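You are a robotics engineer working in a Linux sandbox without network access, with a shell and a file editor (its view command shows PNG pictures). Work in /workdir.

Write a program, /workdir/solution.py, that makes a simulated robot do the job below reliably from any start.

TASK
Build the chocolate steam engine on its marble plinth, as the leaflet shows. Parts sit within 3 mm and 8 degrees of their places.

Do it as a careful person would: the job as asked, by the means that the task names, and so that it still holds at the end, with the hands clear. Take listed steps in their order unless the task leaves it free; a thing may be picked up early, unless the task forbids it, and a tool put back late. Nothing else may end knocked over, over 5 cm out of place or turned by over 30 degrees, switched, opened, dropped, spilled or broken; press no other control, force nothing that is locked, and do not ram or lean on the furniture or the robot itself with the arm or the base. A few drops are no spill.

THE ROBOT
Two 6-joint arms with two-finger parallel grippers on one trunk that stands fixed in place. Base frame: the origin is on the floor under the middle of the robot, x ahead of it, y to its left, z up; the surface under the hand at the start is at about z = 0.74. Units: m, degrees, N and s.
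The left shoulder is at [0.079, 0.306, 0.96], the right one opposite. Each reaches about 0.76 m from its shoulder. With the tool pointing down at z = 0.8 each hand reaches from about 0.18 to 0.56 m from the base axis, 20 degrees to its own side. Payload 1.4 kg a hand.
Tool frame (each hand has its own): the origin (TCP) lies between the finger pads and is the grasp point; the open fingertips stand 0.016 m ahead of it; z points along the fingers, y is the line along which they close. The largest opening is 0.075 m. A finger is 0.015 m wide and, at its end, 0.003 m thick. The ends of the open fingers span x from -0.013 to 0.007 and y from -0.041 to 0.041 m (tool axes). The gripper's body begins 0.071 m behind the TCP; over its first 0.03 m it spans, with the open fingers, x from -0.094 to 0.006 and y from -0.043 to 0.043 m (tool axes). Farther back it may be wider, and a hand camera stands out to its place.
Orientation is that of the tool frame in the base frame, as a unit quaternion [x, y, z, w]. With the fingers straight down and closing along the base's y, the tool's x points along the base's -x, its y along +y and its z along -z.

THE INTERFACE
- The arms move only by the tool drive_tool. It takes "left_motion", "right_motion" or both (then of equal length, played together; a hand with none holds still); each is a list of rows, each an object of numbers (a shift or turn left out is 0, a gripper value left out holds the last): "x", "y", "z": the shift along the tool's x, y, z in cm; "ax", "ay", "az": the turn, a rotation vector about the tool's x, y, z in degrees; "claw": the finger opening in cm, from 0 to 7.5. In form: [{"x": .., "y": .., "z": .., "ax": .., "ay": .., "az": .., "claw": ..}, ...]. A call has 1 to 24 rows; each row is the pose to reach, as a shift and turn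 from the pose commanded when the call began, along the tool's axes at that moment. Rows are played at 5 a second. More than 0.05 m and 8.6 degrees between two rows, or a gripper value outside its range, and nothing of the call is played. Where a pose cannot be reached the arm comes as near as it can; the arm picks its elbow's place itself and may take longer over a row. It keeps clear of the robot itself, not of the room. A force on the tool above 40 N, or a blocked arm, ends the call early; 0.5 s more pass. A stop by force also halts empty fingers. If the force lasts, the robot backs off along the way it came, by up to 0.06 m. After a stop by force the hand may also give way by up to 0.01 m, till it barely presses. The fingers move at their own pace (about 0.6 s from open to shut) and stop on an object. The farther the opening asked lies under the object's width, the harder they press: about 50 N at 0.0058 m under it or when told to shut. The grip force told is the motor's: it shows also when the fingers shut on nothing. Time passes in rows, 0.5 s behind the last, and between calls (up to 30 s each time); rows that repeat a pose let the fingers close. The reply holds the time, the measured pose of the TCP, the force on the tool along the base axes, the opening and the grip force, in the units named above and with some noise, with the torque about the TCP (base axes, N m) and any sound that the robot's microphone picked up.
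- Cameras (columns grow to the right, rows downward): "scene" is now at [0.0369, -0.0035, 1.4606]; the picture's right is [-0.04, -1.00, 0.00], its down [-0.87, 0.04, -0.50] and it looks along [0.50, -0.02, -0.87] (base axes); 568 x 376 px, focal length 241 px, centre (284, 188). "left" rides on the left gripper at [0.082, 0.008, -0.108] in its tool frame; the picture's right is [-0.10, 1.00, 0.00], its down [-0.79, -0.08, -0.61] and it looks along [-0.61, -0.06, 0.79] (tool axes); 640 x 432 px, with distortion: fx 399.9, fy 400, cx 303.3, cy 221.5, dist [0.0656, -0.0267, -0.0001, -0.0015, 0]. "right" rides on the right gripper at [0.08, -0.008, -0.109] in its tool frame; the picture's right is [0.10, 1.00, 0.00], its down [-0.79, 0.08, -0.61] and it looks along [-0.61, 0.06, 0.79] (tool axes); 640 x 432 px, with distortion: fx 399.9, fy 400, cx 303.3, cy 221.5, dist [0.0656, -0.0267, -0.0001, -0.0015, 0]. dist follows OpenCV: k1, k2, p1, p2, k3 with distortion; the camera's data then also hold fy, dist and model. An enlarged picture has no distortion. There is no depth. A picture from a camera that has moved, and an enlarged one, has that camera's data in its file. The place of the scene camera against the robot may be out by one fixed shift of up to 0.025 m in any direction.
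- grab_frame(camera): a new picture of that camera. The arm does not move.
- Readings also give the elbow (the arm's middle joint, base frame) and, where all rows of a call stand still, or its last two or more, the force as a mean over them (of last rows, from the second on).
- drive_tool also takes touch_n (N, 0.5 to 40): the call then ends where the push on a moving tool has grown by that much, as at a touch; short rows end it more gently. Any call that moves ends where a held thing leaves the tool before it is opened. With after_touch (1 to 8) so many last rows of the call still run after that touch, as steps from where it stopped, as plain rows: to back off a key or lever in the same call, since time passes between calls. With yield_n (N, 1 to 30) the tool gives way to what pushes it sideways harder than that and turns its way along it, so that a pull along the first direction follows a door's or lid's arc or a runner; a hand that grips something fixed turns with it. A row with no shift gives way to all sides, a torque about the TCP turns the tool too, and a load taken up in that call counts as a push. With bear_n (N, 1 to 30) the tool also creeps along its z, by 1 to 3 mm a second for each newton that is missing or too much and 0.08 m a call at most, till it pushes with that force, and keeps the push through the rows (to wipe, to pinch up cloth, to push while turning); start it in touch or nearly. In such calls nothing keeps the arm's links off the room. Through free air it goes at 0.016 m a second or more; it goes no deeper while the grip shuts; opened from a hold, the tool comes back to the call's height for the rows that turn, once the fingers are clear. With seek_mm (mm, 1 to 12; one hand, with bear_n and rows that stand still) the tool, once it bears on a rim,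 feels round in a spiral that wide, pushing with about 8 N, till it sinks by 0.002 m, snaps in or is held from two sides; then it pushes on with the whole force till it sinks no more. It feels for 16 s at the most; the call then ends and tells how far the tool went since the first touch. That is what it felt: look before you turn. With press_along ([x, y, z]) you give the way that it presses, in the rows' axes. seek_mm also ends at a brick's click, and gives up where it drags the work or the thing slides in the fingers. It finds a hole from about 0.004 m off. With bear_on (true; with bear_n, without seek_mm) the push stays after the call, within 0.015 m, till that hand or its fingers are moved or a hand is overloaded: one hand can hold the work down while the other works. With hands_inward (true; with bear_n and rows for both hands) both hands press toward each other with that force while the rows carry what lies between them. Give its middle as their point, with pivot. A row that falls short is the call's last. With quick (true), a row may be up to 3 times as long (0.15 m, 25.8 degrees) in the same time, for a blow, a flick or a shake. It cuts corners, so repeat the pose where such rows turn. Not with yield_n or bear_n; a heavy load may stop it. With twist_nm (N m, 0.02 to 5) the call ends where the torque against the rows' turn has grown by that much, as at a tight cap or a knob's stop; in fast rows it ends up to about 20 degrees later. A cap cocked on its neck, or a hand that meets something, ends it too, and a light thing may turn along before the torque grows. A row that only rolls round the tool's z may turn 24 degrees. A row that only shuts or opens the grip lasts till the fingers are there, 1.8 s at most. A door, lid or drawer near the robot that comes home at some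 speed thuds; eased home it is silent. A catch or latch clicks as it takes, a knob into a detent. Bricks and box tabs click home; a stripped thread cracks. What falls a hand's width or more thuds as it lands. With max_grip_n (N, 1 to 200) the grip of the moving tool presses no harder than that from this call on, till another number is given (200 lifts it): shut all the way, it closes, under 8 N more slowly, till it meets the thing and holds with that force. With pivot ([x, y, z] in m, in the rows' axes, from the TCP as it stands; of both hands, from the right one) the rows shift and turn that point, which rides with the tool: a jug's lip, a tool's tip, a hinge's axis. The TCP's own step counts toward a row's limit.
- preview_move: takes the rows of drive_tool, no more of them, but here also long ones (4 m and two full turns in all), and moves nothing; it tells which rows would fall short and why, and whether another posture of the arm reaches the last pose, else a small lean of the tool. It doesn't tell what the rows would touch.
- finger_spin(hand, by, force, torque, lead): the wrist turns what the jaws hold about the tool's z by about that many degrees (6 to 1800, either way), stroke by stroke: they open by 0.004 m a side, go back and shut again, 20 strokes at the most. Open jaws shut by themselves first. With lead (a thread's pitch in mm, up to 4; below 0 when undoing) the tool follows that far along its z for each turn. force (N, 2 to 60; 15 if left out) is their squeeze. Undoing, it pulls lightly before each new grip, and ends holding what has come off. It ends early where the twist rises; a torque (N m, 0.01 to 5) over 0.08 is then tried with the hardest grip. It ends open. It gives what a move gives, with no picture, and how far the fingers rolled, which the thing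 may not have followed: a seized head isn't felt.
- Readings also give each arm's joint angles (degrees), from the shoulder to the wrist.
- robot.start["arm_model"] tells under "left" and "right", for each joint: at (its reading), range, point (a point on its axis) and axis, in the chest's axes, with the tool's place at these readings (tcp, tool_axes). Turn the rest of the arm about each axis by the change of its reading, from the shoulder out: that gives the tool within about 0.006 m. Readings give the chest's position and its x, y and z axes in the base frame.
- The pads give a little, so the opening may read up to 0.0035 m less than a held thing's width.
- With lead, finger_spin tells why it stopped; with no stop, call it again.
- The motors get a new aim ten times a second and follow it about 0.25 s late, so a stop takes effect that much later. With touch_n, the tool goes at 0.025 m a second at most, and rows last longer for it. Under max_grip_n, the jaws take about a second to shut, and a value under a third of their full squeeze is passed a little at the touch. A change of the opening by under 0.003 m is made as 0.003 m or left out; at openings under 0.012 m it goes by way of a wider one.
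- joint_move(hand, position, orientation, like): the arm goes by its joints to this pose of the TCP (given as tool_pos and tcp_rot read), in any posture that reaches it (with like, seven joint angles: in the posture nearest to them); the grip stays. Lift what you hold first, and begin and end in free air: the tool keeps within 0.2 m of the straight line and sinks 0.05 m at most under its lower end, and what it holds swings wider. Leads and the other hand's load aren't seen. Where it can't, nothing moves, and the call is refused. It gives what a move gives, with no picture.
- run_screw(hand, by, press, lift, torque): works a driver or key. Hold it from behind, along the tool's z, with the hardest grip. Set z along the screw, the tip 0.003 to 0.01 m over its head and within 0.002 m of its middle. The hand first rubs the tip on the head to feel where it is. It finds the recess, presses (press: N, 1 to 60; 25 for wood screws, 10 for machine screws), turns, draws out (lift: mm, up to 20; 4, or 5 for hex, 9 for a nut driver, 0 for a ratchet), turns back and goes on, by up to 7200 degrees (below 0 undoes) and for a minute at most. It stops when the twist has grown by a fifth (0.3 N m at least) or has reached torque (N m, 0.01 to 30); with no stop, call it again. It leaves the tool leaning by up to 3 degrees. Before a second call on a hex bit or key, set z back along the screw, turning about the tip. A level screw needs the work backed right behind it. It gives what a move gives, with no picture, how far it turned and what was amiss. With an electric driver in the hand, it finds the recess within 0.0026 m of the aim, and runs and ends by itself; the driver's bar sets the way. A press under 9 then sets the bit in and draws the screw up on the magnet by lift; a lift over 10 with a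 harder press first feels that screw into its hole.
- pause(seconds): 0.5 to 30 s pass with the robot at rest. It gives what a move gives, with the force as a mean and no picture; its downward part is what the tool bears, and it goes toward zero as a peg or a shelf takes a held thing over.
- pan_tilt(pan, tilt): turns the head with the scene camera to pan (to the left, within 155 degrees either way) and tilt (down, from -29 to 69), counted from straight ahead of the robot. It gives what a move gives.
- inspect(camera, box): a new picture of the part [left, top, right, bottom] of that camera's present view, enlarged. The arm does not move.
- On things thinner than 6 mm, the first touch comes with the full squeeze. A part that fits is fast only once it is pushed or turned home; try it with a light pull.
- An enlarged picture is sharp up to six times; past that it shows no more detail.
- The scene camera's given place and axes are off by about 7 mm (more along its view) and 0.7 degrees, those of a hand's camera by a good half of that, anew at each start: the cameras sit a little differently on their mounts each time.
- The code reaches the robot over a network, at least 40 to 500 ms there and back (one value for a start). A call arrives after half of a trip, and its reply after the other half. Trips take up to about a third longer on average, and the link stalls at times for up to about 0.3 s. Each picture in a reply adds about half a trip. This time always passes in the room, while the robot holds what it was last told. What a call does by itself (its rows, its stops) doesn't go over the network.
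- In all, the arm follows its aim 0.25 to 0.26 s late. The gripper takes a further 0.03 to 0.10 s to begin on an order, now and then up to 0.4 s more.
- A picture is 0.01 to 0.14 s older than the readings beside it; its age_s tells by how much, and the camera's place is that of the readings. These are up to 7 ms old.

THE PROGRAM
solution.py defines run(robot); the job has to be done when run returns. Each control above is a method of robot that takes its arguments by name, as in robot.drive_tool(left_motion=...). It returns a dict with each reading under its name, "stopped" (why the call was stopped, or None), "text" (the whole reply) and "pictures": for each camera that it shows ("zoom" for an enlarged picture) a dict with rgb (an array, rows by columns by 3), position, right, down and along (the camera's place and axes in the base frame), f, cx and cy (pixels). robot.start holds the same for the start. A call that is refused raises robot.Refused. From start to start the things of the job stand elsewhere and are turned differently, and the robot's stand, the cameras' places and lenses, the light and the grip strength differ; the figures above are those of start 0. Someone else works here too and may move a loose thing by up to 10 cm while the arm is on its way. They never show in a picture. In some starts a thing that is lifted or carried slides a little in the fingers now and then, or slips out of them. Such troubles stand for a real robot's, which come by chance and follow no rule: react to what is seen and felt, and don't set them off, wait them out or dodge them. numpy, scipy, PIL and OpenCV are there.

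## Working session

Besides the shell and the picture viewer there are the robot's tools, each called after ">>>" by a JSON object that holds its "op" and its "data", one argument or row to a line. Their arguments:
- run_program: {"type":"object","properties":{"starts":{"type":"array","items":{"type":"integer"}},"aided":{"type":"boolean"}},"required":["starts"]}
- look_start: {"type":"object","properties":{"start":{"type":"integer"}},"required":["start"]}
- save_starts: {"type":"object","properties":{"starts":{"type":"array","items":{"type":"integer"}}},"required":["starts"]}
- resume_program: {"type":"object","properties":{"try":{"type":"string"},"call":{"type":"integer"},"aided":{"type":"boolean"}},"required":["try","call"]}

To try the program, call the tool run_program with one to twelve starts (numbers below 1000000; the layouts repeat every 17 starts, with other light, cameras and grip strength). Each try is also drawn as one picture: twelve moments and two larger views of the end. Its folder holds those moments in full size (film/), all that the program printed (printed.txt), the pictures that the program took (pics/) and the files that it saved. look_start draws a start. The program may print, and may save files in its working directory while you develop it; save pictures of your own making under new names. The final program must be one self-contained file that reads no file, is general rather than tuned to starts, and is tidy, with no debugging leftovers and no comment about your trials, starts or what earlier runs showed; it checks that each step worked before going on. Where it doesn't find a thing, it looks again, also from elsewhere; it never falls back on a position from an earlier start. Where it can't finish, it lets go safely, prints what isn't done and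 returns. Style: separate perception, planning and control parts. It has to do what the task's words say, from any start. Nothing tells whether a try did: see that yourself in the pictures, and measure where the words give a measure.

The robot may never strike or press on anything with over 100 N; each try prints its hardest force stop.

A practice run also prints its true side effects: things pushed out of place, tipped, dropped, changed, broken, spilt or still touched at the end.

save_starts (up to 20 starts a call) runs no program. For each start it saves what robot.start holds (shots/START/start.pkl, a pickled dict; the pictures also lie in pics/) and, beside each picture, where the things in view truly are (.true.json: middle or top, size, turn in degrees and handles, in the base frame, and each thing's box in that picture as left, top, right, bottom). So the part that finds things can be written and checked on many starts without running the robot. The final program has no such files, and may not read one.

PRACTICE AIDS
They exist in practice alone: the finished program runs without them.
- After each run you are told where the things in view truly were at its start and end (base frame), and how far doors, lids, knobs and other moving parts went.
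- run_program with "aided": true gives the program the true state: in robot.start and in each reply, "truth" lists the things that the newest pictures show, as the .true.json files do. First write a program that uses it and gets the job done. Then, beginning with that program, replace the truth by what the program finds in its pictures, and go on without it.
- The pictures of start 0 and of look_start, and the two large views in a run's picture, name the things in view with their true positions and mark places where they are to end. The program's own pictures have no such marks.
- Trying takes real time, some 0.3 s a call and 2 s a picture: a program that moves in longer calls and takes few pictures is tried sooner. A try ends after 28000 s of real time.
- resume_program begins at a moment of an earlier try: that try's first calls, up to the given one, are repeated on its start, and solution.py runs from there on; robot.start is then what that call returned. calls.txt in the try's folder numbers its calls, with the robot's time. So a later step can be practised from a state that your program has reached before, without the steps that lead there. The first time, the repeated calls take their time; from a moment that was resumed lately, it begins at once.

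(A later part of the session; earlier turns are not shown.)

```bash
cd /workdir && cat src/10_geometry.py src/20_kinematics.py src/30_solids.py exp/dbg.py
```

```text
import functools
import itertools
from dataclasses import dataclass, field

import cv2
import numpy as np
from scipy.optimize import linprog
from scipy.spatial.transform import Rotation

MM = 1e-3
DEG = np.pi / 180
X, Y, Z = np.eye(3)


# ======================================================================================
# Geometry
# ======================================================================================

def unit(v):
    v = np.asarray(v, float)
    return v / np.maximum(np.linalg.norm(v, axis=-1, keepdims=True), 1e-12)


def rot(vector):
    """Rotation matrix (or a stack of them) of a rotation vector."""
    return Rotation.from_rotvec(np.reshape(vector, (-1, 3))).as_matrix().reshape(np.shape(vector) + (3,))


def rotvec(R):
    return Rotation.from_matrix(np.reshape(R, (-1, 3, 3))).as_rotvec().reshape(np.shape(R)[:-1])


def pose(R=np.eye(3), p=(0, 0, 0)):
    """4 x 4 pose (or a stack of them) from rotation and position."""
    R, p = np.asarray(R, float), np.asarray(p, float)
    T = np.zeros(np.broadcast_shapes(R.shape[:-2], p.shape[:-1]) + (4, 4))
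    T[..., :3, :3], T[..., :3, 3], T[..., 3, 3] = R, p, 1
    return T


def shift(p):
    return pose(p=p)


def inv(T):
    Rt = np.swapaxes(T[..., :3, :3], -1, -2)
    return pose(Rt, -(Rt @ T[..., :3, 3:])[..., 0])


def apply(T, points):
    return np.asarray(points) @ np.swapaxes(T[..., :3, :3], -1, -2) + (T[:3, 3] if T.ndim == 2 else T[..., None, :3, 3])


def step_pose(d):
    """Pose of a small step: three shifts and a rotation vector."""
    return pose(rot(d[..., 3:]), d[..., :3])


def pose_step(T):
    return np.concatenate([T[..., :3, 3], rotvec(T[..., :3, :3])], -1)


def turn_between(a, b):
    """The smallest rotation that takes direction a to direction b."""
    a, b = unit(a), unit(b)
    axis = np.cross(a, b)
    if np.linalg.norm(axis) < 1e-9 and a @ b < 0:
        axis = np.cross(a, X if abs(a[0]) < 0.9 else Y) * 1e-9
    return rot(unit(axis) * np.arctan2(np.linalg.norm(axis), a @ b))


def angle_between(a, b):
    return np.arccos(np.clip(np.sum(unit(a) * unit(b), -1), -1, 1))


def pose_gap(A, B):
    """Distance and angle between two poses."""
    d = pose_step(inv(A) @ B)
    return np.linalg.norm(d[..., :3], axis=-1), np.linalg.norm(d[..., 3:], axis=-1)


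def blend(A, B, share):
    """Poses on the straight way from A to B."""
    share = np.asarray(share, float)[..., None]
    turn = rotvec(A[:3, :3].T @ B[:3, :3])
    return pose(A[:3, :3] @ rot(share * turn), A[:3, 3] + share * (B[:3, 3] - A[:3, 3]))


# ======================================================================================
# Arm kinematics
# ======================================================================================

SIDES = ("left", "right")
ARM_BASE = {"left": np.array([0.06, 0.3, 0.96]), "right": np.array([0.06, -0.3, 0.96])}
SHOULDER_OUT, UPPER_ARM, FOREARM, WRIST_LINK = 0.02, 0.264, np.array([0.245, 0, 0.06]), 0.074
WRIST_TO_TCP = np.array([0.044, 0, 0.1663])
TOOL_AT_ZERO = np.array([[0, 0, 1], [0, 1, 0], [-1, 0, 0]], float)
# base yaw, shoulder, elbow, wrist pitch, wrist yaw, roll
JOINT_LOW = np.array([-140, -88, -90, -88, -88, -118]) * DEG
JOINT_HIGH = np.array([140, 118, 175, 88, 88, 118]) * DEG


def arm_chain(side, q):
    """Shoulder, elbow, wrist and hand centre (..., 4, 3) and the tool pose at joint angles q."""
    q = np.asarray(q, float)
    shape = q.shape[:-1]
    q = q.reshape(-1, 6)
    base = rot(q[:, :1] * Z)
    upper = base @ rot(q[:, 1:2] * Y)
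    fore = upper @ rot((q[:, 2:3] - np.pi / 2) * Y)
    link = fore @ rot(q[:, 3:4] * Y)
    tool = link @ rot(q[:, 4:5] * Z) @ rot(q[:, 5:6] * X) @ TOOL_AT_ZERO
    steps = [ARM_BASE[side] + base @ X * SHOULDER_OUT, upper @ Z * UPPER_ARM, fore @ FOREARM, link @ X * WRIST_LINK]
    points = np.cumsum(np.stack(steps, 1), 1)
    return points.reshape(shape + (4, 3)), pose(tool, points[:, 3] + tool @ WRIST_TO_TCP).reshape(shape + (4, 4))


def forward(side, q):
    return arm_chain(side, q)[1]


def inverse(side, T):
    """Joint angles (elbow up) for tool poses, and the room left to the nearest limit (negative: out of reach).

    Each millimetre left to the arm's full stretch counts as a degree of room.
    """
    shape = T.shape[:-2]
    T = T.reshape(-1, 4, 4)
    centre = T[:, :3, 3] - T[:, :3, :3] @ WRIST_TO_TCP - ARM_BASE[side]
    yaw = np.arctan2(centre[:, 1], centre[:, 0])
    M = rot(-yaw[:, None] * Z) @ T[:, :3, :3] @ TOOL_AT_ZERO.T
    pitch = np.arctan2(-M[:, 2, 0], M[:, 0, 0])
    out = np.hypot(centre[:, 0], centre[:, 1]) - SHOULDER_OUT - WRIST_LINK * np.cos(pitch)
    up = centre[:, 2] + WRIST_LINK * np.sin(pitch)
    fore, crank = np.linalg.norm(FOREARM), np.arctan2(FOREARM[2], FOREARM[0])
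    cos_bend = (out ** 2 + up ** 2 - UPPER_ARM ** 2 - fore ** 2) / (2 * UPPER_ARM * fore)
    bend = np.arccos(np.clip(cos_bend, -1, 1))
    shoulder = np.arctan2(out, up) - np.arctan2(fore * np.sin(bend), UPPER_ARM + fore * np.cos(bend))
    elbow = bend + crank
    wrist = (pitch - shoulder - elbow + 1.5 * np.pi) % (2 * np.pi) - np.pi
    q = np.stack([yaw, shoulder, elbow, wrist, np.arcsin(np.clip(M[:, 1, 0], -1, 1)),
                  np.arctan2(-M[:, 1, 2], M[:, 1, 1])], -1)
    stretch_left = (UPPER_ARM + fore - np.hypot(out, up)) / MM * DEG
    room = np.minimum(np.minimum(q - JOINT_LOW, JOINT_HIGH - q).min(-1), stretch_left)
    return q.reshape(shape + (6,)), room.reshape(shape)


# ======================================================================================
# Solid models: unions of convex pieces
# ======================================================================================

TABLE, WHITE, DARK, MILK, RED, CREAM, GOLD, YELLOW, GREY, UNKNOWN = range(10)


class Piece:
    """A convex solid through a stack of rings of equally many corners (given in mm)."""

    def __init__(self, rings, material):
        rings = np.asarray(rings, float) * MM
        levels, n = rings.shape[:2]
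        self.material = material
        self.corners = rings.reshape(-1, 3)
        self.low, self.high = self.corners.min(0), self.corners.max(0)
        self.centre = (self.low + self.high) / 2
        self.radius = np.linalg.norm(self.corners - self.centre, axis=1).max()
        after = np.roll(rings, -1, 1)
        sides = np.cross(after[1:] - rings[:-1], rings[1:] - after[:-1]).reshape(-1, 3)
        caps = np.cross(rings[[0, -1]], after[[0, -1]]).sum(1)
        anchors = np.vstack([rings[:-1].reshape(-1, 3), rings[[0, -1], 0]])
        normals = unit(np.vstack([sides, caps]))
        self.normals = normals * np.sign(np.sum(normals * (anchors - self.corners.mean(0)), 1))[:, None]
        self.offsets = (self.corners @ self.normals.T).max(0)
        corner = np.arange(levels * n).reshape(levels, n)
        face = np.vstack([np.full(n, len(sides)), corner[:-1], np.full(n, len(sides) + 1)])
        around = np.stack([corner, np.roll(corner, -1, 1), face[:-1], face[1:]], -1)
        along = np.stack([corner[:-1], corner[1:], corner[:-1], np.roll(corner[:-1], 1, 1)], -1)
        edges = np.vstack([around.reshape(-1, 4), along.reshape(-1, 4)])
        self.edge_ends, self.edge_normals = self.corners[edges[:, :2]], self.normals[edges[:, 2:]]


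def rectangle(x, y, z, inset=0.0):
    (x0, x1), (y0, y1) = [(a + inset, b - inset) for a, b in (x, y)]
    return [(x0, y0, z), (x1, y0, z), (x1, y1, z), (x0, y1, z)]


def span(middle, size):
    return middle - size / 2, middle + size / 2


def block(x, y, z, material, bevel=0.0):
    """A box over three ranges, its top edges bevelled."""
    rings = [rectangle(x, y, z[0]), rectangle(x, y, z[1] - bevel)]
    return Piece(rings + [rectangle(x, y, z[1], bevel)] * (bevel > 0), material)


def along_axis(points, axis):
    """Points given as (u, v, height), with the height laid along axis 0, 1 or 2."""
    return np.roll(points, axis + 1, -1)


def prism(outline, ends, axis, material):
    return Piece(along_axis([[(u, v, h) for u, v in outline] for h in ends], axis), material)


def turned(profile, material, at=(0, 0, 0), axis=2, n=24):
    """A solid of revolution through (height, radius) pairs."""
    angle = np.arange(n) * 2 * np.pi / n
    rings = [np.stack([r * np.cos(angle), r * np.sin(angle), np.full(n, h)], 1) for h, r in profile]
    return Piece(along_axis(rings, axis) + np.array(at), material)


class Shape:
    """A rigid union of convex pieces."""

    def __init__(self, pieces):
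        self.pieces = pieces
        self.corners = np.vstack([p.corners for p in pieces])
        self.low, self.high = self.corners.min(0), self.corners.max(0)
        self.centre = (self.low + self.high) / 2
        self.radius = np.linalg.norm(self.corners - self.centre, axis=1).max()
        self.centres, self.radii = np.array([p.centre for p in pieces]), np.array([p.radius for p in pieces])
        self.edge_ends = np.vstack([p.edge_ends for p in pieces])
        self.edge_normals = np.vstack([p.edge_normals for p in pieces])
        self.edge_sharp = np.sum(self.edge_normals[:, 0] * self.edge_normals[:, 1], 1) < np.cos(50 * DEG)

    def cast(self, origin, rays, hits, owner):
        """Enter into hits where these unit rays (in the shape's frame) meet the shape first."""
        towards = self.centres - origin
        reach = np.sqrt(np.maximum(np.sum(towards ** 2, 1) - self.radii ** 2, 0))
        near = towards @ rays.T >= np.where(reach > 0, reach, -np.inf)[:, None]
        for k in np.flatnonzero(near.any(1)):
            piece, index = self.pieces[k], np.flatnonzero(near[k])
            gap = piece.offsets - piece.normals @ origin
            front = gap < 0
            if not front.any():
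                continue
            nearness = (piece.normals / np.where(np.abs(gap) < 1e-9, 1e-9, gap)[:, None]) @ rays[index].T
            entry = nearness[front].min(0)
            met = (entry > nearness[~front].max(0)) & (entry > hits.nearness[index])
            index = index[met]
            hits.nearness[index], hits.material[index], hits.owner[index] = entry[met], piece.material, owner
            hits.normal[index] = piece.normals[front][nearness[front][:, met].argmin(0)]

    def distance(self, points, far):
        """Signed distance of points from the shape, never overstated, and cut off at far (one value a point)."""
        result = np.array(far, float)
        near = np.flatnonzero(np.maximum(self.low - points, points - self.high).max(1) < far)
        for piece in self.pieces if len(near) else ():
            to_box = np.maximum(piece.low - points[near], points[near] - piece.high)
            to_box = np.linalg.norm(np.maximum(to_box, 0), axis=1) + np.minimum(to_box.max(1), 0)
            close = to_box < result[near]
            index = near[close]
            to_faces = (points[index] @ piece.normals.T - piece.offsets).max(1, initial=-1.0)
            result[index] = np.minimum(result[index], np.maximum(to_faces, to_box[close]))
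        return result

    @functools.cache
    def surface_points(self, spacing):
        """Points about that far apart along the shape's edges."""
        share = np.linspace(0, 1, int(2 * self.radius / spacing) + 2)[:, None, None]
        points = (self.edge_ends[:, 0] * share + self.edge_ends[:, 1] * (1 - share)).reshape(-1, 3)
        return points[np.unique(np.round(points / spacing), axis=0, return_index=True)[1]]


def spread_of(shift_sd, turn_sd):
    """Covariance of a pose step from its standard deviations (one or three for each)."""
    return np.diag(np.concatenate([np.broadcast_to(shift_sd, 3), np.broadcast_to(turn_sd, 3)]) ** 2)


def spread_seen_from(T, spread):
    """The covariance of a frame's steps, as that of the steps of a pose T which rides in that frame."""
    back = inv(T)
    transfer = np.kron(np.eye(2), back[:3, :3])
    transfer[:3, 3:] = np.cross(back[:3, 3], back[:3, :3].T).T
    return transfer @ spread @ transfer.T


@dataclass(eq=False)
class Body:
    """A pose with, unless it is a camera's, a shape; spread is the pose's covariance in its own axes."""
    pose: np.ndarray
    shape: Shape = None
    spread: np.ndarray = None

    @property
    def centre(self):
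        return apply(self.pose, self.shape.centre)

    @property
    def corners(self):
        return apply(self.pose, self.shape.corners)


class Hits:
    """What a bundle of rays meets: one over the distance, material, index of the body and surface normal."""

    def __init__(self, origin, rays, bodies):
        n = len(rays)
        self.nearness, self.normal = np.zeros(n), np.zeros((n, 3))
        self.material, self.owner = np.full(n, UNKNOWN), np.full(n, -1)
        for index, body in enumerate(bodies):
            R = body.pose[:3, :3]
            body.shape.cast((origin - body.pose[:3, 3]) @ R, rays @ R, self, index)
# ---- development add-on: logging and overlays
import time, pickle, traceback
_T0=time.process_time(); _LOG=open('log.txt','w'); _REC=open('looks.pkl','wb'); _N=[0]; _B=[None]; _CALLS=[0]
np.set_printoptions(precision=1,suppress=True,linewidth=200)
_U=np.r_[[1e3]*3,[1/DEG]*3]
def log(*a):
    print(f'[{_CALLS[0]:4d}]',*[' '.join(str(x).split()).replace('[ ','[').replace(' ]',']') for x in a],file=_LOG,flush=True)
def dump_things(things): return [(t.kind.name,t.pose,SEATS.index(t.seat) if t.seat else None,t.spread) for t in things]
def dump_held(a): return a.held and (a.held.kind.name,a.held.pose,a.held_width)
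def dump_state(b): return dict(things=dump_things(b.scene.things),arms={s:(a.model.state.copy(),a.model.covariance.copy(),a.model.mount,a.model.last_q,a.tint,a.q,a.gap,dump_held(a)) for s,a in b.arms.items()},head=b.head.camera and b.head.camera.pose,barred=list(b.barred),active=b.active)
def wrap(cls,name):
    def deco(f):
        old=getattr(cls,name); setattr(cls,name,lambda *a,**k:f(old,*a,**k))
    return deco
def record(view,**k):
    _N[0]+=1; cv2.imwrite(f'look{_N[0]:03d}.jpg',np.clip(view.raw+.5,0,255).astype(np.uint8)[...,::-1],[cv2.IMWRITE_JPEG_QUALITY,96,cv2.IMWRITE_JPEG_SAMPLING_FACTOR,cv2.IMWRITE_JPEG_SAMPLING_FACTOR_444])
    pickle.dump(dict(n=_N[0],f=view.f,centre=view.middle+.5,tint=view.table_colour[:2],prior=view.prior,camera=view.camera.pose,things=dump_things(_B[0].scene.things),**k),_REC); _REC.flush()
@wrap(View,'__init__')
def _(old,self,rgb,*a): old(self,rgb,*a); self.raw=rgb; self.prior=(self.camera.pose,self.camera.spread)
@wrap(Builder,'__init__')
def _(old,self,robot): old(self,robot); _B[0]=self
@wrap(Rig,'call')
def _(old,self,control,**k):
    _CALLS[0]+=1; r=old(self,control,**k)
    if r.get('stopped') or 'as far as' in r.get('text',''): log('STOP',r.get('stopped'),[l for l in r['text'].split('\n') if 'as far' in l])
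    for l in r.get('text','').split('\n'):
        if 'sound' in l.lower() or 'heard' in l.lower(): log('SOUND',l)
    return r
@wrap(Trouble,'__init__')
def _(old,self,*a): old(self,*a); log('TROUBLE',*a)
_lh=locate_held; _lb=locate_body; _H=[None]
def locate_body(*a,**k): r=_lb(*a,**k); _H[0]=r; return r
@wrap(Builder,'look')
def _(old,self,arm,*a,**k):
    before=arm.tool; g=dump_held(arm); T=dump_things(self.scene.things); view,fit=old(self,arm,*a,**k)
    record(view,before=T,held0=g,held=dump_held(arm),gap=arm.gap,mount=arm.model.mount,side=arm.side,q=arm.q)
    d=pose_step(inv(before)@arm.tool)*_U
    s=' '.join(f'{t.kind.name[:4]}:{fit.support(t)[0]:.2f}/{fit.support(t)[1]}' for t in fit.edges if fit.support(t)[1]>25 and fit.support(t)[0]<.55) if fit else 'NO FIT'
    h=f'held {_H[0][0]:.2f}/{_H[0][1]} {pose_step(arm.held.pose@inv(g[1]))*_U}' if arm.held and g else ''
    log(f' look{_N[0]} d={np.linalg.norm(d[:3]):.1f}mm {np.linalg.norm(d[3:]):.1f}deg sup {fit.overall_support() if fit else 0:.2f}',s,h); return view,fit
@wrap(Head,'view')
def _(old,self): v=old(self); self.last=v; return v
@wrap(Builder,'survey')
def _(old,self,*a):
    old(self,*a); record(self.head.last); log(f'SURVEY{_N[0]} missing',[k.name for k in self.scene.missing(FIXTURES+PARTS)])
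@wrap(Builder,'measure_hand')
def _(old,self,arm): r=old(self,arm); log('mount',r,pose_step(inv(nominal_mount(arm.side))@arm.model.mount)*_U); return r
def _F(a): return np.array(a._read("ft_force")).round()
@wrap(Arm,'settle')
def _(old,self,goal,across,up,point=(0,0,0),*a,**k):
    n=_CALLS[0]; m0=self.miss(goal,point); r=old(self,goal,across,up,point,*a,**k); m=self.miss(goal,point)
    if _CALLS[0]>n: log(f'settle {r} n={_CALLS[0]-n} to {m[0]*1e3} {m[1]/DEG:.1f}')
    return r
@wrap(Arm,'travel')
def _(old,self,goal,*a,**k):
    old(self,goal,*a,**k); m=self.miss(self.model.tool(goal)); log(f'travel {self.side[0]} q={(goal/DEG).round().astype(int)} miss {m[0]*1e3} {m[1]/DEG:.1f}')
def tstr(T):
    ax=T[:3,2]; return f'({T[0,3]*1e3:.0f},{T[1,3]*1e3:.0f},{T[2,3]*1e3:.0f}) {np.arccos(np.clip(abs(ax[2]),0,1))/DEG:.0f}{"v" if ax[2]<0 else "^"} yaw{np.arctan2(T[1,0],T[0,0])/DEG:.0f}'
@wrap(TransferPlanner,'plan')
def _(old,self,in_hand=None):
    t0=time.process_time(); p=old(self,in_hand)
    log(f'PLAN {self.kind.name} {"in hand" if in_hand else tstr(self.thing.pose)} ->',p and f'{p.side[0]} cost {p.cost:.1f} w{p.grasp.width*1e3:.0f} {"seat%d"%SEATS.index(p.seat) if p.seat else "table"} {tstr(p.goal@p.grasp.tool)}'+('' if in_hand else f' from {tstr(p.taking(self.thing))}'),f'{time.process_time()-t0:.0f}s'); return p
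@wrap(Arm,'close')
def _(old,self,f): T=self.tool; old(self,f); log(f'CLOSE gap {self.gap*1e3:.1f} F {self._read("grasp_force")} moved {pose_step(inv(T)@self.tool)[:3]*1e3}')
@wrap(Arm,'line')
def _(old,self,goal,*a,**k):
    old(self,goal,*a,**k); m=self.miss(goal); log(f'line miss {m[0]*1e3} {m[1]/DEG:.1f} F={_F(self)}')
@wrap(Arm,'rub')
def _(old,self,goal,*a,**k):
    T=self.tool; old(self,goal,*a,**k); log(f'RUB went {(self.tool-T)[:3,3]*1e3} F={_F(self)}')
@wrap(Builder,'identify')
def _(old,self,arm,t):
    T=t.pose; old(self,arm,t); o,a=t.kind.misfit(t.pose,T); log(f'identified {t.kind.name} {o*1e3} {a/DEG:.1f}')
@wrap(Builder,'lower')
def _(old,self,arm,goal,entry):
    r=old(self,arm,goal,entry); o,a=arm.held.kind.misfit(arm.tool@arm.held.pose,goal()); log(f'LOWERED {r} {self.scene.first(PLINTH).pose[:3,:3].T@o*1e3} {a/DEG:.1f}'); return r
@wrap(Builder,'confirm')
def _(old,self,arm,t,seat):
    try: old(self,arm,t,seat)
    finally: o,a=t.kind.misfit(t.pose,self.scene.seat_pose(seat)); log(f'SEATED {t.seat is not None} {t.kind.name} {self.scene.first(PLINTH).pose[:3,:3].T@o*1e3} {a/DEG:.1f}')
@wrap(Builder,'advance')
def _(old,self):
    pickle.dump(dump_state(self),open(f'state{_CALLS[0]:04d}.pkl','wb')); old(self)
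_run=run
def run(robot):
    try: _run(robot)
    except BaseException: traceback.print_exc(); log('CRASH',traceback.format_exc())
    log('END open',[s.kind.name for s in SEATS if not _B[0].scene.occupant(s)],f'cpu {time.process_time()-_T0:.0f}')
```

```bash
cd /workdir && cat src/50_pictures.py src/52_fitting.py src/54_finding.py; cat sim.py dry.sh brief.sh rec.py show.py build.py
```

```text
# ======================================================================================
# Perception: pictures and their colours
# ======================================================================================

# For each material from TABLE to GREY: mean, standard deviation and correlations of its colour
# features (log red/green, log blue/green, log brightness), counted from those of the lit table top
COLOURS = np.array([
    [(0.002, -0.002, -0.14), (0.014, 0.014, 0.17), (-0.12, -0.17, 0.29)],
    [(0.124, -0.121, 0.13), (0.017, 0.018, 0.21), (-0.43, -0.43, 0.44)],
    [(0.341, -0.193, -1.25), (0.104, 0.065, 0.31), (-0.80, -0.65, 0.60)],
    [(0.511, -0.390, -0.97), (0.070, 0.088, 0.23), (-0.91, -0.39, 0.41)],
    [(1.026, -0.199, -0.90), (0.211, 0.081, 0.25), (-0.78, -0.32, 0.21)],
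    [(0.162, -0.273, 0.13), (0.030, 0.029, 0.19), (-0.77, -0.51, 0.60)],
    [(0.337, -0.831, -0.62), (0.053, 0.113, 0.19), (-0.84, 0.19, -0.07)],
    [(0.283, -1.141, -0.32), (0.019, 0.228, 0.15), (-0.62, -0.23, -0.10)],
    [(0.087, -0.077, -0.91), (0.037, 0.037, 0.37), (-0.73, -0.35, 0.29)]])
WHITE_OVER_TABLE = np.array([0.128, -0.126, 0.33])
WHITENING = [np.linalg.inv(np.linalg.cholesky(np.outer(sd, sd) * [[1, a, b], [a, 1, c], [b, c, 1]])).astype(np.float32)
             for _, sd, (a, b, c) in COLOURS]


def colour_features(rgb):
    return np.log(np.maximum(rgb, 0) + 4) @ np.float32([[1, 0, 1 / 3], [-1, -1, 1 / 3], [0, 1, 1 / 3]])


def table_tint(rgb):
    """The hue that a camera gives the table top, the bluest large surface in its picture."""
    features = colour_features(cv2.blur(rgb, (5, 5))[::5, ::5]).reshape(-1, 3)
    hues = features[(features[:, 2] > np.log(80)) & (features[:, 2] < np.log(235)), :2]
    blueness = hues[:, 1] - hues[:, 0]
    tint = np.median(hues[blueness >= np.percentile(blueness, 70)], 0)
    for _ in range(3):
        apart = np.linalg.norm(hues - tint, axis=1)
        tint = np.median(hues[apart <= max(0.04, apart.min())], 0)
    return tint


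def table_brightness(rgb, tint):
    """How bright the lit table top comes out at this picture's exposure."""
    features = colour_features(cv2.blur(rgb, (5, 5))[::5, ::5]).reshape(-1, 3)
    features = np.vstack([features, features - WHITE_OVER_TABLE])
    usable = (np.linalg.norm(features[:, :2] - tint, axis=1) < 0.04) & (features[:, 2] > np.log(50))
    return np.percentile(features[usable, 2], 70) if usable.sum() > 50 else np.log(150)


def stitch(whole, details, scale):
    """The whole picture at a larger scale, with enlarged parts of it laid in at the same exposure."""
    rgb = cv2.resize(whole["rgb"].astype(np.float32), None, fx=scale, fy=scale, interpolation=cv2.INTER_CUBIC)
    f, centre = whole["f"] * scale, np.array([whole["cx"], whole["cy"]]) * scale
    for detail in details:
        k = f / detail["f"]
        warp = np.column_stack([k * np.eye(2), centre - k * np.array([detail["cx"], detail["cy"]]) + (k - 1) / 2])
        unclipped = 255 * (detail["rgb"].max(-1) < 253).astype(np.uint8)
        part, inside = [cv2.warpAffine(image, warp, rgb.shape[1::-1]) for image in (detail["rgb"], unclipped)]
        inside = inside == 255
        if inside.any():
            rgb[inside] = part[inside] * (rgb[inside].mean() / part[inside].mean())
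    return rgb, f, centre


class View:
    """A picture without distortion, taken by a camera body; riders are bodies given in the camera's frame."""

    def __init__(self, rgb, f, centre, camera, tint, riders=()):
        self.smooth = cv2.GaussianBlur(rgb, (0, 0), 0.7)
        self.f, self.middle, self.size = f, centre - 0.5, np.array(rgb.shape[1::-1])
        self.camera, self.riders = camera, list(riders)
        self.table_colour = np.float32([*tint, table_brightness(rgb, tint)])
        self.charts = {}

    @property
    def eye(self):
        return self.camera.pose[:3, 3]

    def local(self, points):
        return apply(inv(self.camera.pose), points)

    def pixels(self, local):
        return local[..., :2] / np.maximum(local[..., 2:], 1e-3) * self.f + self.middle

    def project(self, points):
        return self.pixels(self.local(points))

    def rays(self, pixels):
        local = np.concatenate([(pixels - self.middle) / self.f, np.ones_like(pixels[..., :1])], -1)
        return unit(local) @ self.camera.pose[:3, :3].T

    def at_height(self, pixel, z):
        ray = self.rays(pixel)
        return self.eye + ray * (z - self.eye[2]) / min(ray[2], -0.05)

    def holds(self, pixels, margin=0.0):
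        return np.all((pixels >= margin) & (pixels <= self.size - 1 - margin), -1)

    def may_show(self, body):
        pixels = self.project(body.corners)
        return self.local(body.centre)[2] > 0 and (pixels.max(0) > 0).all() and (pixels.min(0) < self.size).all()

    def placed_riders(self):
        return [Body(self.camera.pose @ rider.pose, rider.shape) for rider in self.riders]

    def cast(self, pixels, bodies):
        return Hits(self.eye, self.rays(pixels), bodies)

    def colours(self, pixels):
        return cv2.remap(self.smooth, pixels.astype(np.float32), None, cv2.INTER_LINEAR,
                         borderMode=cv2.BORDER_REPLICATE)

    def likeness(self, rgb):
        """How well each material explains these colours, from 0 to 1 for the best one."""
        features = colour_features(rgb) - self.table_colour
        odds = np.zeros(rgb.shape[:-1] + (UNKNOWN + 1,), np.float32)
        for material, whiten in enumerate(WHITENING):
            apart = (features - np.float32(COLOURS[material, 0])) @ whiten.T
            odds[..., material] = np.sqrt(np.linalg.det(whiten)) * (1 + np.sum(apart ** 2, -1) / 4) ** -1.75
        return odds / odds.max(-1, keepdims=True)

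    def chart(self, stride):
        """The likeness of the materials on a coarser grid."""
        if stride not in self.charts:
            cells = self.size // stride
            whole_cells = self.smooth[:cells[1] * stride, :cells[0] * stride]
            self.charts[stride] = self.likeness(cv2.resize(whole_cells, tuple(cells), interpolation=cv2.INTER_AREA))
        return self.charts[stride]

    def covered(self, bodies, stride):
        """Which cells of that grid lie within the outline of the bodies."""
        mask = np.zeros(self.size[::-1] // stride, np.uint8)
        for body in bodies:
            to_camera = inv(self.camera.pose) @ body.pose
            for piece in body.shape.pieces:
                local = apply(to_camera, piece.corners)
                if local[:, 2].max() > 0.01:
                    cells = np.clip((self.pixels(local) + 0.5) / stride - 0.5, -2e4, 2e4)
                    cv2.fillConvexPoly(mask, cv2.convexHull(np.round(cells).astype(np.int32)), 1)
        return mask > 0


class Template:
    """The materials that some bodies should show on a view's coarse grid."""

    def __init__(self, view, bodies, stride, margin=0):
        cells = np.vstack([view.project(body.corners) for body in bodies]) / stride
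        limits = -margin, view.size // stride + margin
        self.low = np.clip(np.floor(cells.min(0)), limits[0], limits[1] - 1).astype(int)
        self.high = np.clip(np.ceil(cells.max(0)), self.low + 1, limits[1]).astype(int)
        grid = np.stack(np.meshgrid(*[np.arange(a, b) for a, b in zip(self.low, self.high)]), -1)
        hits = view.cast((grid.reshape(-1, 2) + 0.5) * stride - 0.5, bodies)
        self.material = hits.material.reshape(grid.shape[:2])
        self.areas = np.bincount(hits.material, minlength=UNKNOWN + 1)[:UNKNOWN]
        self.stride = stride

    def slide(self, gain, window):
        """The best sum of gain over the template, shifted by up to window cells, and that shift in pixels."""
        low, high = self.low - window, self.high + window
        patch = np.zeros((high[1] - low[1], high[0] - low[0], gain.shape[2]), np.float32)
        (x0, y0), (x1, y1) = np.clip([low, high], 0, gain.shape[1::-1])
        patch[y0 - low[1]:y1 - low[1], x0 - low[0]:x1 - low[0]] = gain[y0:y1, x0:x1]
        offsets = np.arange(-window, window + 1)
        score = -1e-3 * np.hypot(offsets, offsets[:, None])
        for material in np.flatnonzero(self.areas):
            score += cv2.matchTemplate(np.ascontiguousarray(patch[..., material]),
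                                       (self.material == material).astype(np.float32), cv2.TM_CCORR)
        row, column = np.unravel_index(score.argmax(), score.shape)
        return score[row, column], np.array([offsets[column], offsets[row]]) * self.stride


def gain_chart(view, stride, hiding):
    """What each cell says for (1) or against (-1) each material; cells behind these bodies say nothing."""
    return (2 * view.chart(stride) - 1) * ~view.covered(hiding + view.placed_riders(), stride)[..., None]


def stride_for(view, body):
    """A grid on which the body is some twenty cells across."""
    across = 2 * body.shape.radius * view.f / np.linalg.norm(body.centre - view.eye)
    return int(2 ** np.clip(np.round(np.log2(across / 30)), 1, 3))


# ======================================================================================
# Perception: fitting poses to the edges in a picture
# ======================================================================================

SIZE_DOUBT = 0.3 * MM


class Edges:
    """Points on the edges of one body that a view should show, with the picture's edges found near them.

    swell is the share by which the body looks larger than its model.
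    """

    def __init__(self, view, body, bodies, reach, swell=0.0, most=300):
        self.view, self.body, self.swell = view, body, swell
        self._sample(bodies + view.placed_riders(), most)
        if len(self.points):
            self._search(int(min(reach * np.median(self.per_metre), 40)) + 3)

    def _sample(self, bodies, most):
        view, shape = self.view, self.body.shape
        to_camera = inv(view.camera.pose) @ self.body.pose
        eye = inv(to_camera)[:3, 3]
        facing = np.einsum("ekj,ej->ek", shape.edge_normals, eye - shape.edge_ends[:, 0]) > 0
        ends = apply(to_camera, shape.edge_ends)
        ends = ends[((facing[:, 0] != facing[:, 1]) | (facing[:, 0] & shape.edge_sharp)) & (ends[..., 2].min(1) > 0.02)]
        run = np.diff(view.pixels(ends), axis=1)[:, 0]
        length = np.linalg.norm(run, axis=1)
        total = np.cumsum(length)
        marks = np.arange(1.5, length.sum(), 3.0)
        which = np.searchsorted(total, marks)
        share = np.stack([total[which] - marks, length[which] - total[which] + marks], 1) / ends[which, :, 2]
        local = np.einsum("ek,ekj->ej", share / share.sum(1, keepdims=True), ends[which])
        keep = np.flatnonzero(view.holds(view.pixels(local), 6))
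        keep = keep[::len(keep) // (3 * most) + 1]
        depth = np.linalg.norm(local, axis=1)
        keep = keep[view.cast(view.pixels(local[keep]), bodies).nearness * (depth[keep] - 0.3 * MM) < 1]
        pixels, normals = view.pixels(local[keep]), unit(run[which[keep]]) @ np.array([[0, 1], [-1, 0]])
        beside = np.maximum(1.5, 0.4 * MM * view.f / local[keep, 2:])
        one, other = [view.cast(pixels + s * beside * normals, bodies) for s in BOTH]
        own = bodies.index(self.body)
        covered = [(h.owner != own) & (h.nearness * (depth[keep] - 3 * MM) > 1) for h in (one, other)]
        differs = (one.material != other.material) | (np.sum(one.normal * other.normal, 1) < 0.7)
        good = differs & ((one.owner == own) | (other.owner == own)) & ~covered[0] & ~covered[1]
        keep = keep[good]
        self.points, self.pixels, self.normals = apply(inv(to_camera), local[keep]), pixels[good], normals[good]
        self.materials = np.stack([one.material[good], other.material[good]], 1)
        self.per_metre = view.f / local[keep, 2]

    def _search(self, reach):
        across = np.arange(-reach - 3, reach + 4)
        line = self.pixels[:, None] + across[:, None] * self.normals[:, None]
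        tangent = self.normals[:, None, ::-1] * (1, -1)
        profile = sum(self.view.colours(line + s * tangent) for s in (-1.2, 0, 1.2)) / 3
        slope = np.linalg.norm(profile[:, 2:] - profile[:, :-2], axis=-1)
        before, here, after = slope[:, 1:-3], slope[:, 2:-2], slope[:, 3:-1]
        peak = (here > before) & (here >= after) & (here > 3) & self.view.holds(line[:, 3:-3], 4)
        self.offsets = across[3:-3] + 0.5 * (before - after) / np.minimum(before - 2 * here + after, -1e-6) * peak
        self.strength = peak * here ** 2 / (here ** 2 + 10 ** 2) * self._plausible(profile)

    def _plausible(self, profile):
        """How well the colours on both sides of each place on the profiles suit the materials expected there."""
        like = np.take_along_axis(self.view.likeness(profile), self.materials[:, None], -1)
        before, after = like[:, :-6], like[:, 6:]
        change = np.maximum(before[..., 0] - after[..., 0], after[..., 1] - before[..., 1])
        crease = 0.4 * np.minimum(before[..., 0], after[..., 0])
        return 0.1 + 0.9 * np.where(self.materials[:, :1] == self.materials[:, 1:], crease, np.clip(2 * change, 0, 1))

    def match(self, width):
        """Camera-frame points, their distance in pixels to the best edge within about width (m), and its weight."""
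        points = self.points + self.swell * (self.points - self.body.shape.centre)
        local = apply(inv(self.view.camera.pose) @ self.body.pose, points)
        miss = np.sum((self.view.pixels(local) - self.pixels) * self.normals, 1)[:, None] - self.offsets
        weight = self.strength * np.exp(-0.5 * (miss / np.maximum(width * self.per_metre, 1.2)[:, None]) ** 2)
        best = weight.argmax(1)[:, None]
        return local, np.take_along_axis(miss, best, 1)[:, 0], np.take_along_axis(weight, best, 1)[:, 0]

    def linearise(self, width):
        """Weighted residuals, and their derivatives by a step of the camera, one of the body, and its swell."""
        local, miss, weight = self.match(width)
        pull = np.column_stack([self.normals, -np.sum(self.normals * local[:, :2], 1) / local[:, 2]])
        pull *= self.per_metre[:, None]
        on_body = pull @ self.view.camera.pose[:3, :3].T @ self.body.pose[:3, :3]
        columns = np.column_stack([miss, -pull, -np.cross(local, pull), on_body, np.cross(self.points, on_body),
                                   np.sum(on_body * (self.points - self.body.shape.centre), 1)])
        return np.split(columns * np.sqrt(weight / (0.8 ** 2 + (width * self.per_metre) ** 2))[:, None], [1, 7, 13], 1)

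    def support(self):
        """The share of the edges between two materials that the picture confirms, and their number."""
        clear = self.materials[:, 0] != self.materials[:, 1]
        if not clear.any():
            return 0.0, 0
        return float(np.minimum(2 * self.match(0.5 * MM)[2][clear], 1).mean()), int(clear.sum())


class Fit:
    """Moves the free bodies or camera, against their priors, till the measured bodies' edges lie on the view's.

    The priors are the poses and spreads that the free bodies have; guesses may give other poses to begin from.
< truncated lines 280-297 >
...dy, (mean, information) in self.priors.items():
            H[self.slots[body], self.slots[body]] = information
            g[self.slots[body]] = information @ pose_step(inv(mean) @ body.pose)
        for k, edges in enumerate(self.edges.values(), poses):
            if len(edges.points):
                miss, *blocks = edges.linearise(width)
                J = np.zeros((len(miss), len(g)))
                for slot, columns in zip((self.slots.get(edges.view.camera), self.slots.get(edges.body), [k]), blocks):
                    if slot:
                        J[:, slot] = columns
                H, g = H + J.T @ J, g + J.T @ miss[:, 0]
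        self.covariance = np.linalg.inv(H)
        steps = -self.covariance @ g
        for body, slot in self.slots.items():
            body.pose = body.pose @ step_pose(steps[slot])
        self.swells += steps[poses:]
        for edges, swell in zip(self.edges.values(), self.swells):
            edges.swell = swell

    def spread(self, body):
        return self.covariance[self.slots[body], self.slots[body]]

    def support(self, body):
        return self.edges[body].support()

    def overall_support(self):
        shares, counts = np.transpose([edges.support() for edges in self.edges.values()])
        return shares @ counts / (counts.sum() + 10)

    def undo(self, bodies):
        for body in bodies:
            body.pose = self.priors[body][0]


def colour_shift(view, bodies, distance, window):
    """The shift across the line of sight, up to window at that distance, that best lays the bodies on their colours."""
    per_metre = view.f / distance
    stride = int(2 ** np.clip(np.round(np.log2(1.2 * MM * per_metre)), 1, 3))
    cells = int(window * per_metre / stride) + 1
    pixels = Template(view, bodies, stride, cells).slide(gain_chart(view, stride, []), cells)[1]
    return shift(view.camera.pose[:3, :2] @ pixels / per_metre)


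# ======================================================================================
# Perception: finding things that lie on the table
# ======================================================================================

def floor_height(points, things):
    """Height of the table or board under these points."""
    on_board = np.zeros(points.shape[:-1], bool)
    for board in (t for t in things if t.kind is BOARD):
        on_board |= np.all(np.abs(apply(inv(board.pose), points)[..., :2]) < board.shape.high[:2], -1)
    return TABLE_Z + BOARD_HEIGHT * on_board


def level_spread(T, across, up, tilt, turn):
    """Covariance, in the axes of pose T, from standard deviations along and about the room's axes."""
    return spread_seen_from(pose(T[:3, :3]), spread_of((across, across, up), (tilt, tilt, turn)))


def resting_spread(thing, across, turn, doubt=0.0):
    """A fixture lies flat on the table; a part may lean on a rib or on the edge of a board."""
    if thing.kind.pinches:
        return level_spread(thing.pose, across, 1.5 * MM + doubt, min(5 * DEG, 3 * MM / thing.shape.radius), turn)
    return level_spread(thing.pose, across, 0.2 * MM + doubt, 0.1 * DEG + doubt, turn)


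def leaning(T, shape, things):
    """The pose that a part takes when let down from a level pose onto the table and the boards."""
    middle = apply(T, shape.centre)
    points = apply(T, shape.surface_points(3 * MM))
    floor = floor_height(points, things)
    if np.ptp(floor) == 0:
        return shift((floor - points[:, 2]).max() * Z) @ T
    rise, *slopes = linprog([1, 0, 0], -np.column_stack([np.ones(len(points)), (points - middle)[:, :2]]) / MM,
                            (points[:, 2] - floor) / MM, bounds=[(None, None)] + [(-0.3, 0.3)] * 2).x
    return pose(turn_between(Z, [-slopes[0], -slopes[1], 1]), middle + rise * Z) @ shift(-middle) @ T


def table_outline(view, stride):
    """Which cells of a coarse grid lie within the outline of the table top."""
    top = cv2.morphologyEx((view.chart(8)[..., TABLE] > 0.9).astype(np.uint8), cv2.MORPH_OPEN, np.ones((3, 3)))
    count, labels, stats, _ = cv2.connectedComponentsWithStats(top)
    mask = np.zeros(view.size[::-1] // stride, np.uint8)
    if count > 1:
        cells = np.argwhere(labels == 1 + stats[1:, cv2.CC_STAT_AREA].argmax())[:, ::-1]
        cv2.fillConvexPoly(mask, cv2.convexHull(((cells + 0.5) * 8 / stride).astype(np.int32)), 1)
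    return mask > 0


class Finder:
    """Looks through one view for a thing of some kind that the known things don't account for."""

    def __init__(self, view, kind, known, on_table=False):
        self.view, self.kind, self.known = view, kind, [t for t in known if view.may_show(t)]
        self.rests = np.concatenate(list(kind.turned_rests(15 * DEG)))
        self.sample = self._laid(self.rests[0], view.middle)
        self.stride = stride_for(view, self.sample)
        hiding = [t for t in self.known if t.kind is not BOARD or kind is BOARD]
        self.gain = gain_chart(view, self.stride, hiding)
        if on_table:
            self.gain *= table_outline(view, self.stride)[..., None]

    def _laid(self, rest, pixel):
        """A thing resting so, with its middle at that pixel."""
        height = apply(rest, self.kind.shape.centre)[2]
        floor = floor_height(self.view.at_height(pixel, TABLE_Z + height), self.known)
        floor = floor if self.kind.pinches else TABLE_Z
        middle = self.view.at_height(pixel, floor + height)
        return Thing(shift(middle - height * Z) @ rest, self.kind.shape, kind=self.kind)

    def spots(self, most=6):
        """Pixels round which the mix of colours is most like the kind's."""
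        areas = Template(self.view, [self.sample], self.stride, 50).areas
        blur = 0.5 * np.sqrt(areas.sum() / np.pi)
        heat = sum(np.minimum(cv2.GaussianBlur(np.maximum(self.gain[..., m], 0), (0, 0), blur), areas[m] / areas.sum())
                   for m in np.flatnonzero(areas))
        spots, least = [], max(0.15, 0.4 * heat.max())
        while len(spots) < most and heat.max() > least:
            row, column = np.unravel_index(heat.argmax(), heat.shape)
            spots.append((np.array([column, row]) + 0.5) * self.stride)
            cv2.circle(heat, (int(column), int(row)), int(3 * blur), 0, -1)
        return spots

    def _slid(self, rest, pixel, share):
        template = Template(self.view, [self._laid(rest, pixel)], self.stride, 20)
        score, offset = template.slide(self.gain, int(share * max(template.material.shape)) + 1)
        return score, rest, pixel + offset

    def _guesses(self, spot, most=5):
        """The few distinct poses of rest near that pixel whose colours match best."""
        trials = sorted((self._slid(rest, spot, 0.4) for rest in self.rests), key=lambda t: -t[0])
        trials = sorted((self._slid(rest, pixel, 0.15) for _, rest, pixel in trials[:26]), key=lambda t: -t[0])
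        guesses = []
        for score, rest, pixel in trials:
            thing = self._laid(rest, pixel)
            fresh = all(pose_gap(other.pose @ self.kind.symmetries, thing.pose)[1].min() > 35 * DEG for other in guesses)
            upright = rest[2, 2] > 0.9 and len(self.kind.symmetries) > 2
            if fresh and score > 0.5 * trials[0][0] > 0 and (len(guesses) < most or upright):
                guesses.append(thing)
        return guesses

    def _let_down(self, thing):
        """The part, leaning on what is under it, with its middle at the same pixel."""
        if self.kind.pinches:
            pixel = self.view.project(thing.centre)
            thing.pose = leaning(thing.pose, thing.shape, self.known)
            thing.pose = shift(self.view.at_height(pixel, thing.centre[2]) - thing.centre) @ thing.pose
        return thing

    def _rate(self, thing, doubt, reach):
        """Fit the thing to the picture's edges; gives its merit and the share of its edges that were found."""
        thing.spread = resting_spread(thing, 10 * MM, 15 * DEG, doubt)
        fit = Fit(self.view, self.known + [thing], [thing], [thing], reaches=np.geomspace(reach, 1.5 * MM, 3))
        share, count = fit.support(thing)
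        score = Template(self.view, [thing], self.stride).slide(self.gain, 0)[0]
        likely = 1 if thing.pose[2, 2] > 0.9 else 0.85 if thing.pose[2, 2] > -0.9 else 0.7
        area = score * (self.stride * np.linalg.norm(thing.centre - self.view.eye) / self.view.f) ** 2
        return (likely * area * share ** 2, share) if count > 12 else (0, 0)

    def find(self, spots=None, doubt=0.0, rival=None):
        """The thing that the picture bears out best, or None.

        doubt is that of the camera's height; a rival is what is believed to be there, and has the benefit of the doubt.
        """
        reach = max(0.12 * self.kind.shape.radius, 4 * MM)
        things = [self._let_down(thing) for spot in spots or self.spots() for thing in self._guesses(spot)]
        rated = [(*self._rate(thing, doubt, reach), thing) for thing in things]
        if rival:
            twin = Thing(rival.pose, rival.shape, kind=rival.kind)
            merit, share = self._rate(twin, doubt, 2 * MM)
            rated.append((1.15 * merit, share, twin))
        merit, share, thing = max(rated, key=lambda r: r[0], default=(0, 0, None))
        return thing if merit > 0 and share > self.kind.enough_support else None
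"""Perceived scenes (state.pkl) for planner tests."""
from dev import *
KINDS={k.name:k for k in FIXTURES+PARTS}
def state_of(s):
    f=sorted(glob.glob(f'runs/*_start{s}/state.pkl'))[0] if isinstance(s,int) else s
    S=pickle.load(open(f,'rb')); sc=Scene(); models=[]
    for n,T,seat in S['things']:
        t=Thing(T,KINDS[n].shape,kind=KINDS[n],seat=None if seat is None else SEATS[seat]); sc.add(t)
    for t in sc.loose():
        if t.pose[2,2]>.9 and isinstance(s,int): t.pose=leaning(levelled(t.pose,t.pose[2,3]),t.shape,sc.things)
    for side in SIDES:
        m=ArmModel(side); m.state,m.covariance,m.mount,m.last_q=S['arms'][side][:4]; models.append(m)
    return sc,models
def dry(s,only=None):
    sc,models=state_of(s); out=[]; T0=time.time()
    for seat in SEATS:
        c=sc.loose(seat.kind)
        if not c: sc.things.append(Thing(sc.seat_pose(seat),seat.kind.shape,None,seat.kind,seat)); continue
        t=c[0]; o=seat.kind.name[:4]+':'
        for n in range(4 if only is None or seat.kind.name[:4] in only else 0):
            t0=time.time(); P=TransferPlanner(sc,models,t,[seat]); p=P.plan(); dt=time.time()-t0
            if p is None:
                P._use(grasps_of(t.kind,5*DEG)+reaching_grasps(t,models)); r=[]
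                for st in (Station(P,t.pose,source=True),Station(P,moved(sc.seat_pose(seat),max((0,*seat.slides))*MM*Z),seat=seat)):
                    n0=int(np.isfinite(st.cost).sum())
                    for arm in (0,1):
                        for _ in range(60):
                            if (np.isfinite(st.cost[arm])&~st.checked[arm]).any(): st.check(arm,P.fees)
                    r.append(f'{int((np.isfinite(st.cost)&st.checked).sum())}/{n0}')
                o+=f'FAIL[{r[0]},{r[1]}]'; break
            o+=f"{p.side[0]}{p.cost:.0f}"+(f"({dt:.0f}s)" if dt>5 else '')+('' if p.seat else '>')
            t.pose=p.goal
            if p.seat: break
        t.pose=sc.seat_pose(seat); t.seat=seat
        if not o.endswith(':'): out.append(o)
    print(s,' '.join(out),f'{time.time()-T0:.0f}s',flush=True)
#!/bin/bash
# dry.sh "[starts a]" "[starts b]" only
cd /workdir
for k in 1 2; do timeout 560 python3 -c "import sys; sys.path.insert(0,'/workdir')
from sim import *
for s in ${!k}: dry(s,${3:-None})" > tmp/o$k 2>&1 & done; wait; cat tmp/o1 tmp/o2
#!/bin/bash
# brief.sh RUN [pattern]
for d in /workdir/runs/$1*; do echo "== $(basename $d)"; grep -E "${2:-TROUBLE|SEATED|LOWERED|RUB|STOP|SOUND|CRASH|END|SURVEY}" $d/log.txt | cut -c1-${3:-150}; done
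"""Recorded looks of a run, as views again."""
import sys; sys.path.insert(0,'/workdir')
from lib import *
import pickle,glob,time
np.set_printoptions(precision=2,suppress=True,linewidth=200)
U=np.r_[[1e3]*3,[1/DEG]*3]
KINDS={k.name:k for k in FIXTURES+PARTS}
def records(d):
    f=open(f'/workdir/runs/{d}/looks.pkl','rb'); R={}
    while True:
        try: r=pickle.load(f); r['dir']=d; R[r['n']]=r
        except (EOFError,pickle.UnpicklingError): return R
def things_of(L): return [Thing(T,KINDS[n].shape,sp,KINDS[n],None if s is None else SEATS[s]) for n,T,s,sp in L]
def held_of(h): return h and Thing(h[1],KINDS[h[0]].shape,kind=KINDS[h[0]])
def view_of(r,before=False):
    rgb=cv2.imread(f"/workdir/runs/{r['dir']}/look{r['n']:03d}.jpg")[...,::-1].astype(np.float32); riders=[]; held=None
    if 'mount' in r:
        riders=[Body(inv(r['mount']),s) for s in finger_shapes(r['gap'])]; held=held_of(r['held0' if before else 'held'])
        if held: riders.append(Body(inv(r['mount'])@held.pose,held.shape))
    v=View(rgb,r['f'],r['centre'],Body(r['prior'][0] if before else r['camera'],None,r['prior'][1]),r['tint'],riders)
    return v,things_of(r['before' if before and 'before' in r else 'things']),held
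def overlay(view,edges):
    im=(255*(np.clip(view.smooth,0,255)/255.)**.7).astype(np.uint8)
    for e in edges:
        if not len(e.points): continue
        loc,miss,w=e.match(.5*MM)
        for u,k in zip(view.pixels(loc),w): cv2.circle(im,tuple(int(round(c*8)) for c in u),11,(0,255,0) if k>.2 else (255,0,255),-1,cv2.LINE_AA,3)
    return im[...,::-1].copy()
def picture(r):
    v,T,held=view_of(r); shown=[t for t in T if v.may_show(t)]; E=[Edges(v,t,shown,2*MM) for t in shown]
    if held:
        b=v.placed_riders()[-1]; v.riders=v.riders[:-1]; E.append(Edges(v,b,shown+[b],2*MM))
    return overlay(v,E)
def sheet(ims,names,cols=None,w=None):
    cols=cols or (1 if len(ims)==1 else 2 if len(ims)<=4 else 3); w=w or (1100 if cols==1 else 680 if cols==2 else 500); out=[]
    for im,n in zip(ims,names):
        im=cv2.resize(im,(w,int(w*ims[0].shape[0]/ims[0].shape[1])),interpolation=cv2.INTER_AREA); cv2.putText(im,str(n),(5,22),0,.7,(0,255,255),2); out.append(im)
    while len(out)%cols: out.append(0*out[0])
    cv2.imwrite('/workdir/tmp/a.png',np.vstack([np.hstack(out[i:i+cols]) for i in range(0,len(out),cols)]))
"""show.py RUNDIR n1 n2 ... [RUNDIR n ...] [crop] : contact sheet of look overlays"""
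import sys; sys.path.insert(0,'/workdir')
from rec import *
ims=[];names=[]; crop='crop' in sys.argv
for a in sys.argv[1:]:
    if a=='crop': continue
    if '_' in a: R=records(a); continue
    im=picture(R[int(a)]); ims.append(im[150:650,280:940] if crop else im); names.append(a)
sheet(ims,names)
"""build.py [main.py] : concatenate src/*.py (+ an experiment) into solution.py; lib.py is always the plain library."""
import sys,glob
parts=''.join(open(f).read() for f in sorted(glob.glob('/workdir/src/*.py')))
open('/workdir/lib.py','w').write(parts)
extra=''.join('\n\n'+open(f).read() for f in sys.argv[1:])
open('/workdir/solution.py','w').write(parts+extra)
```

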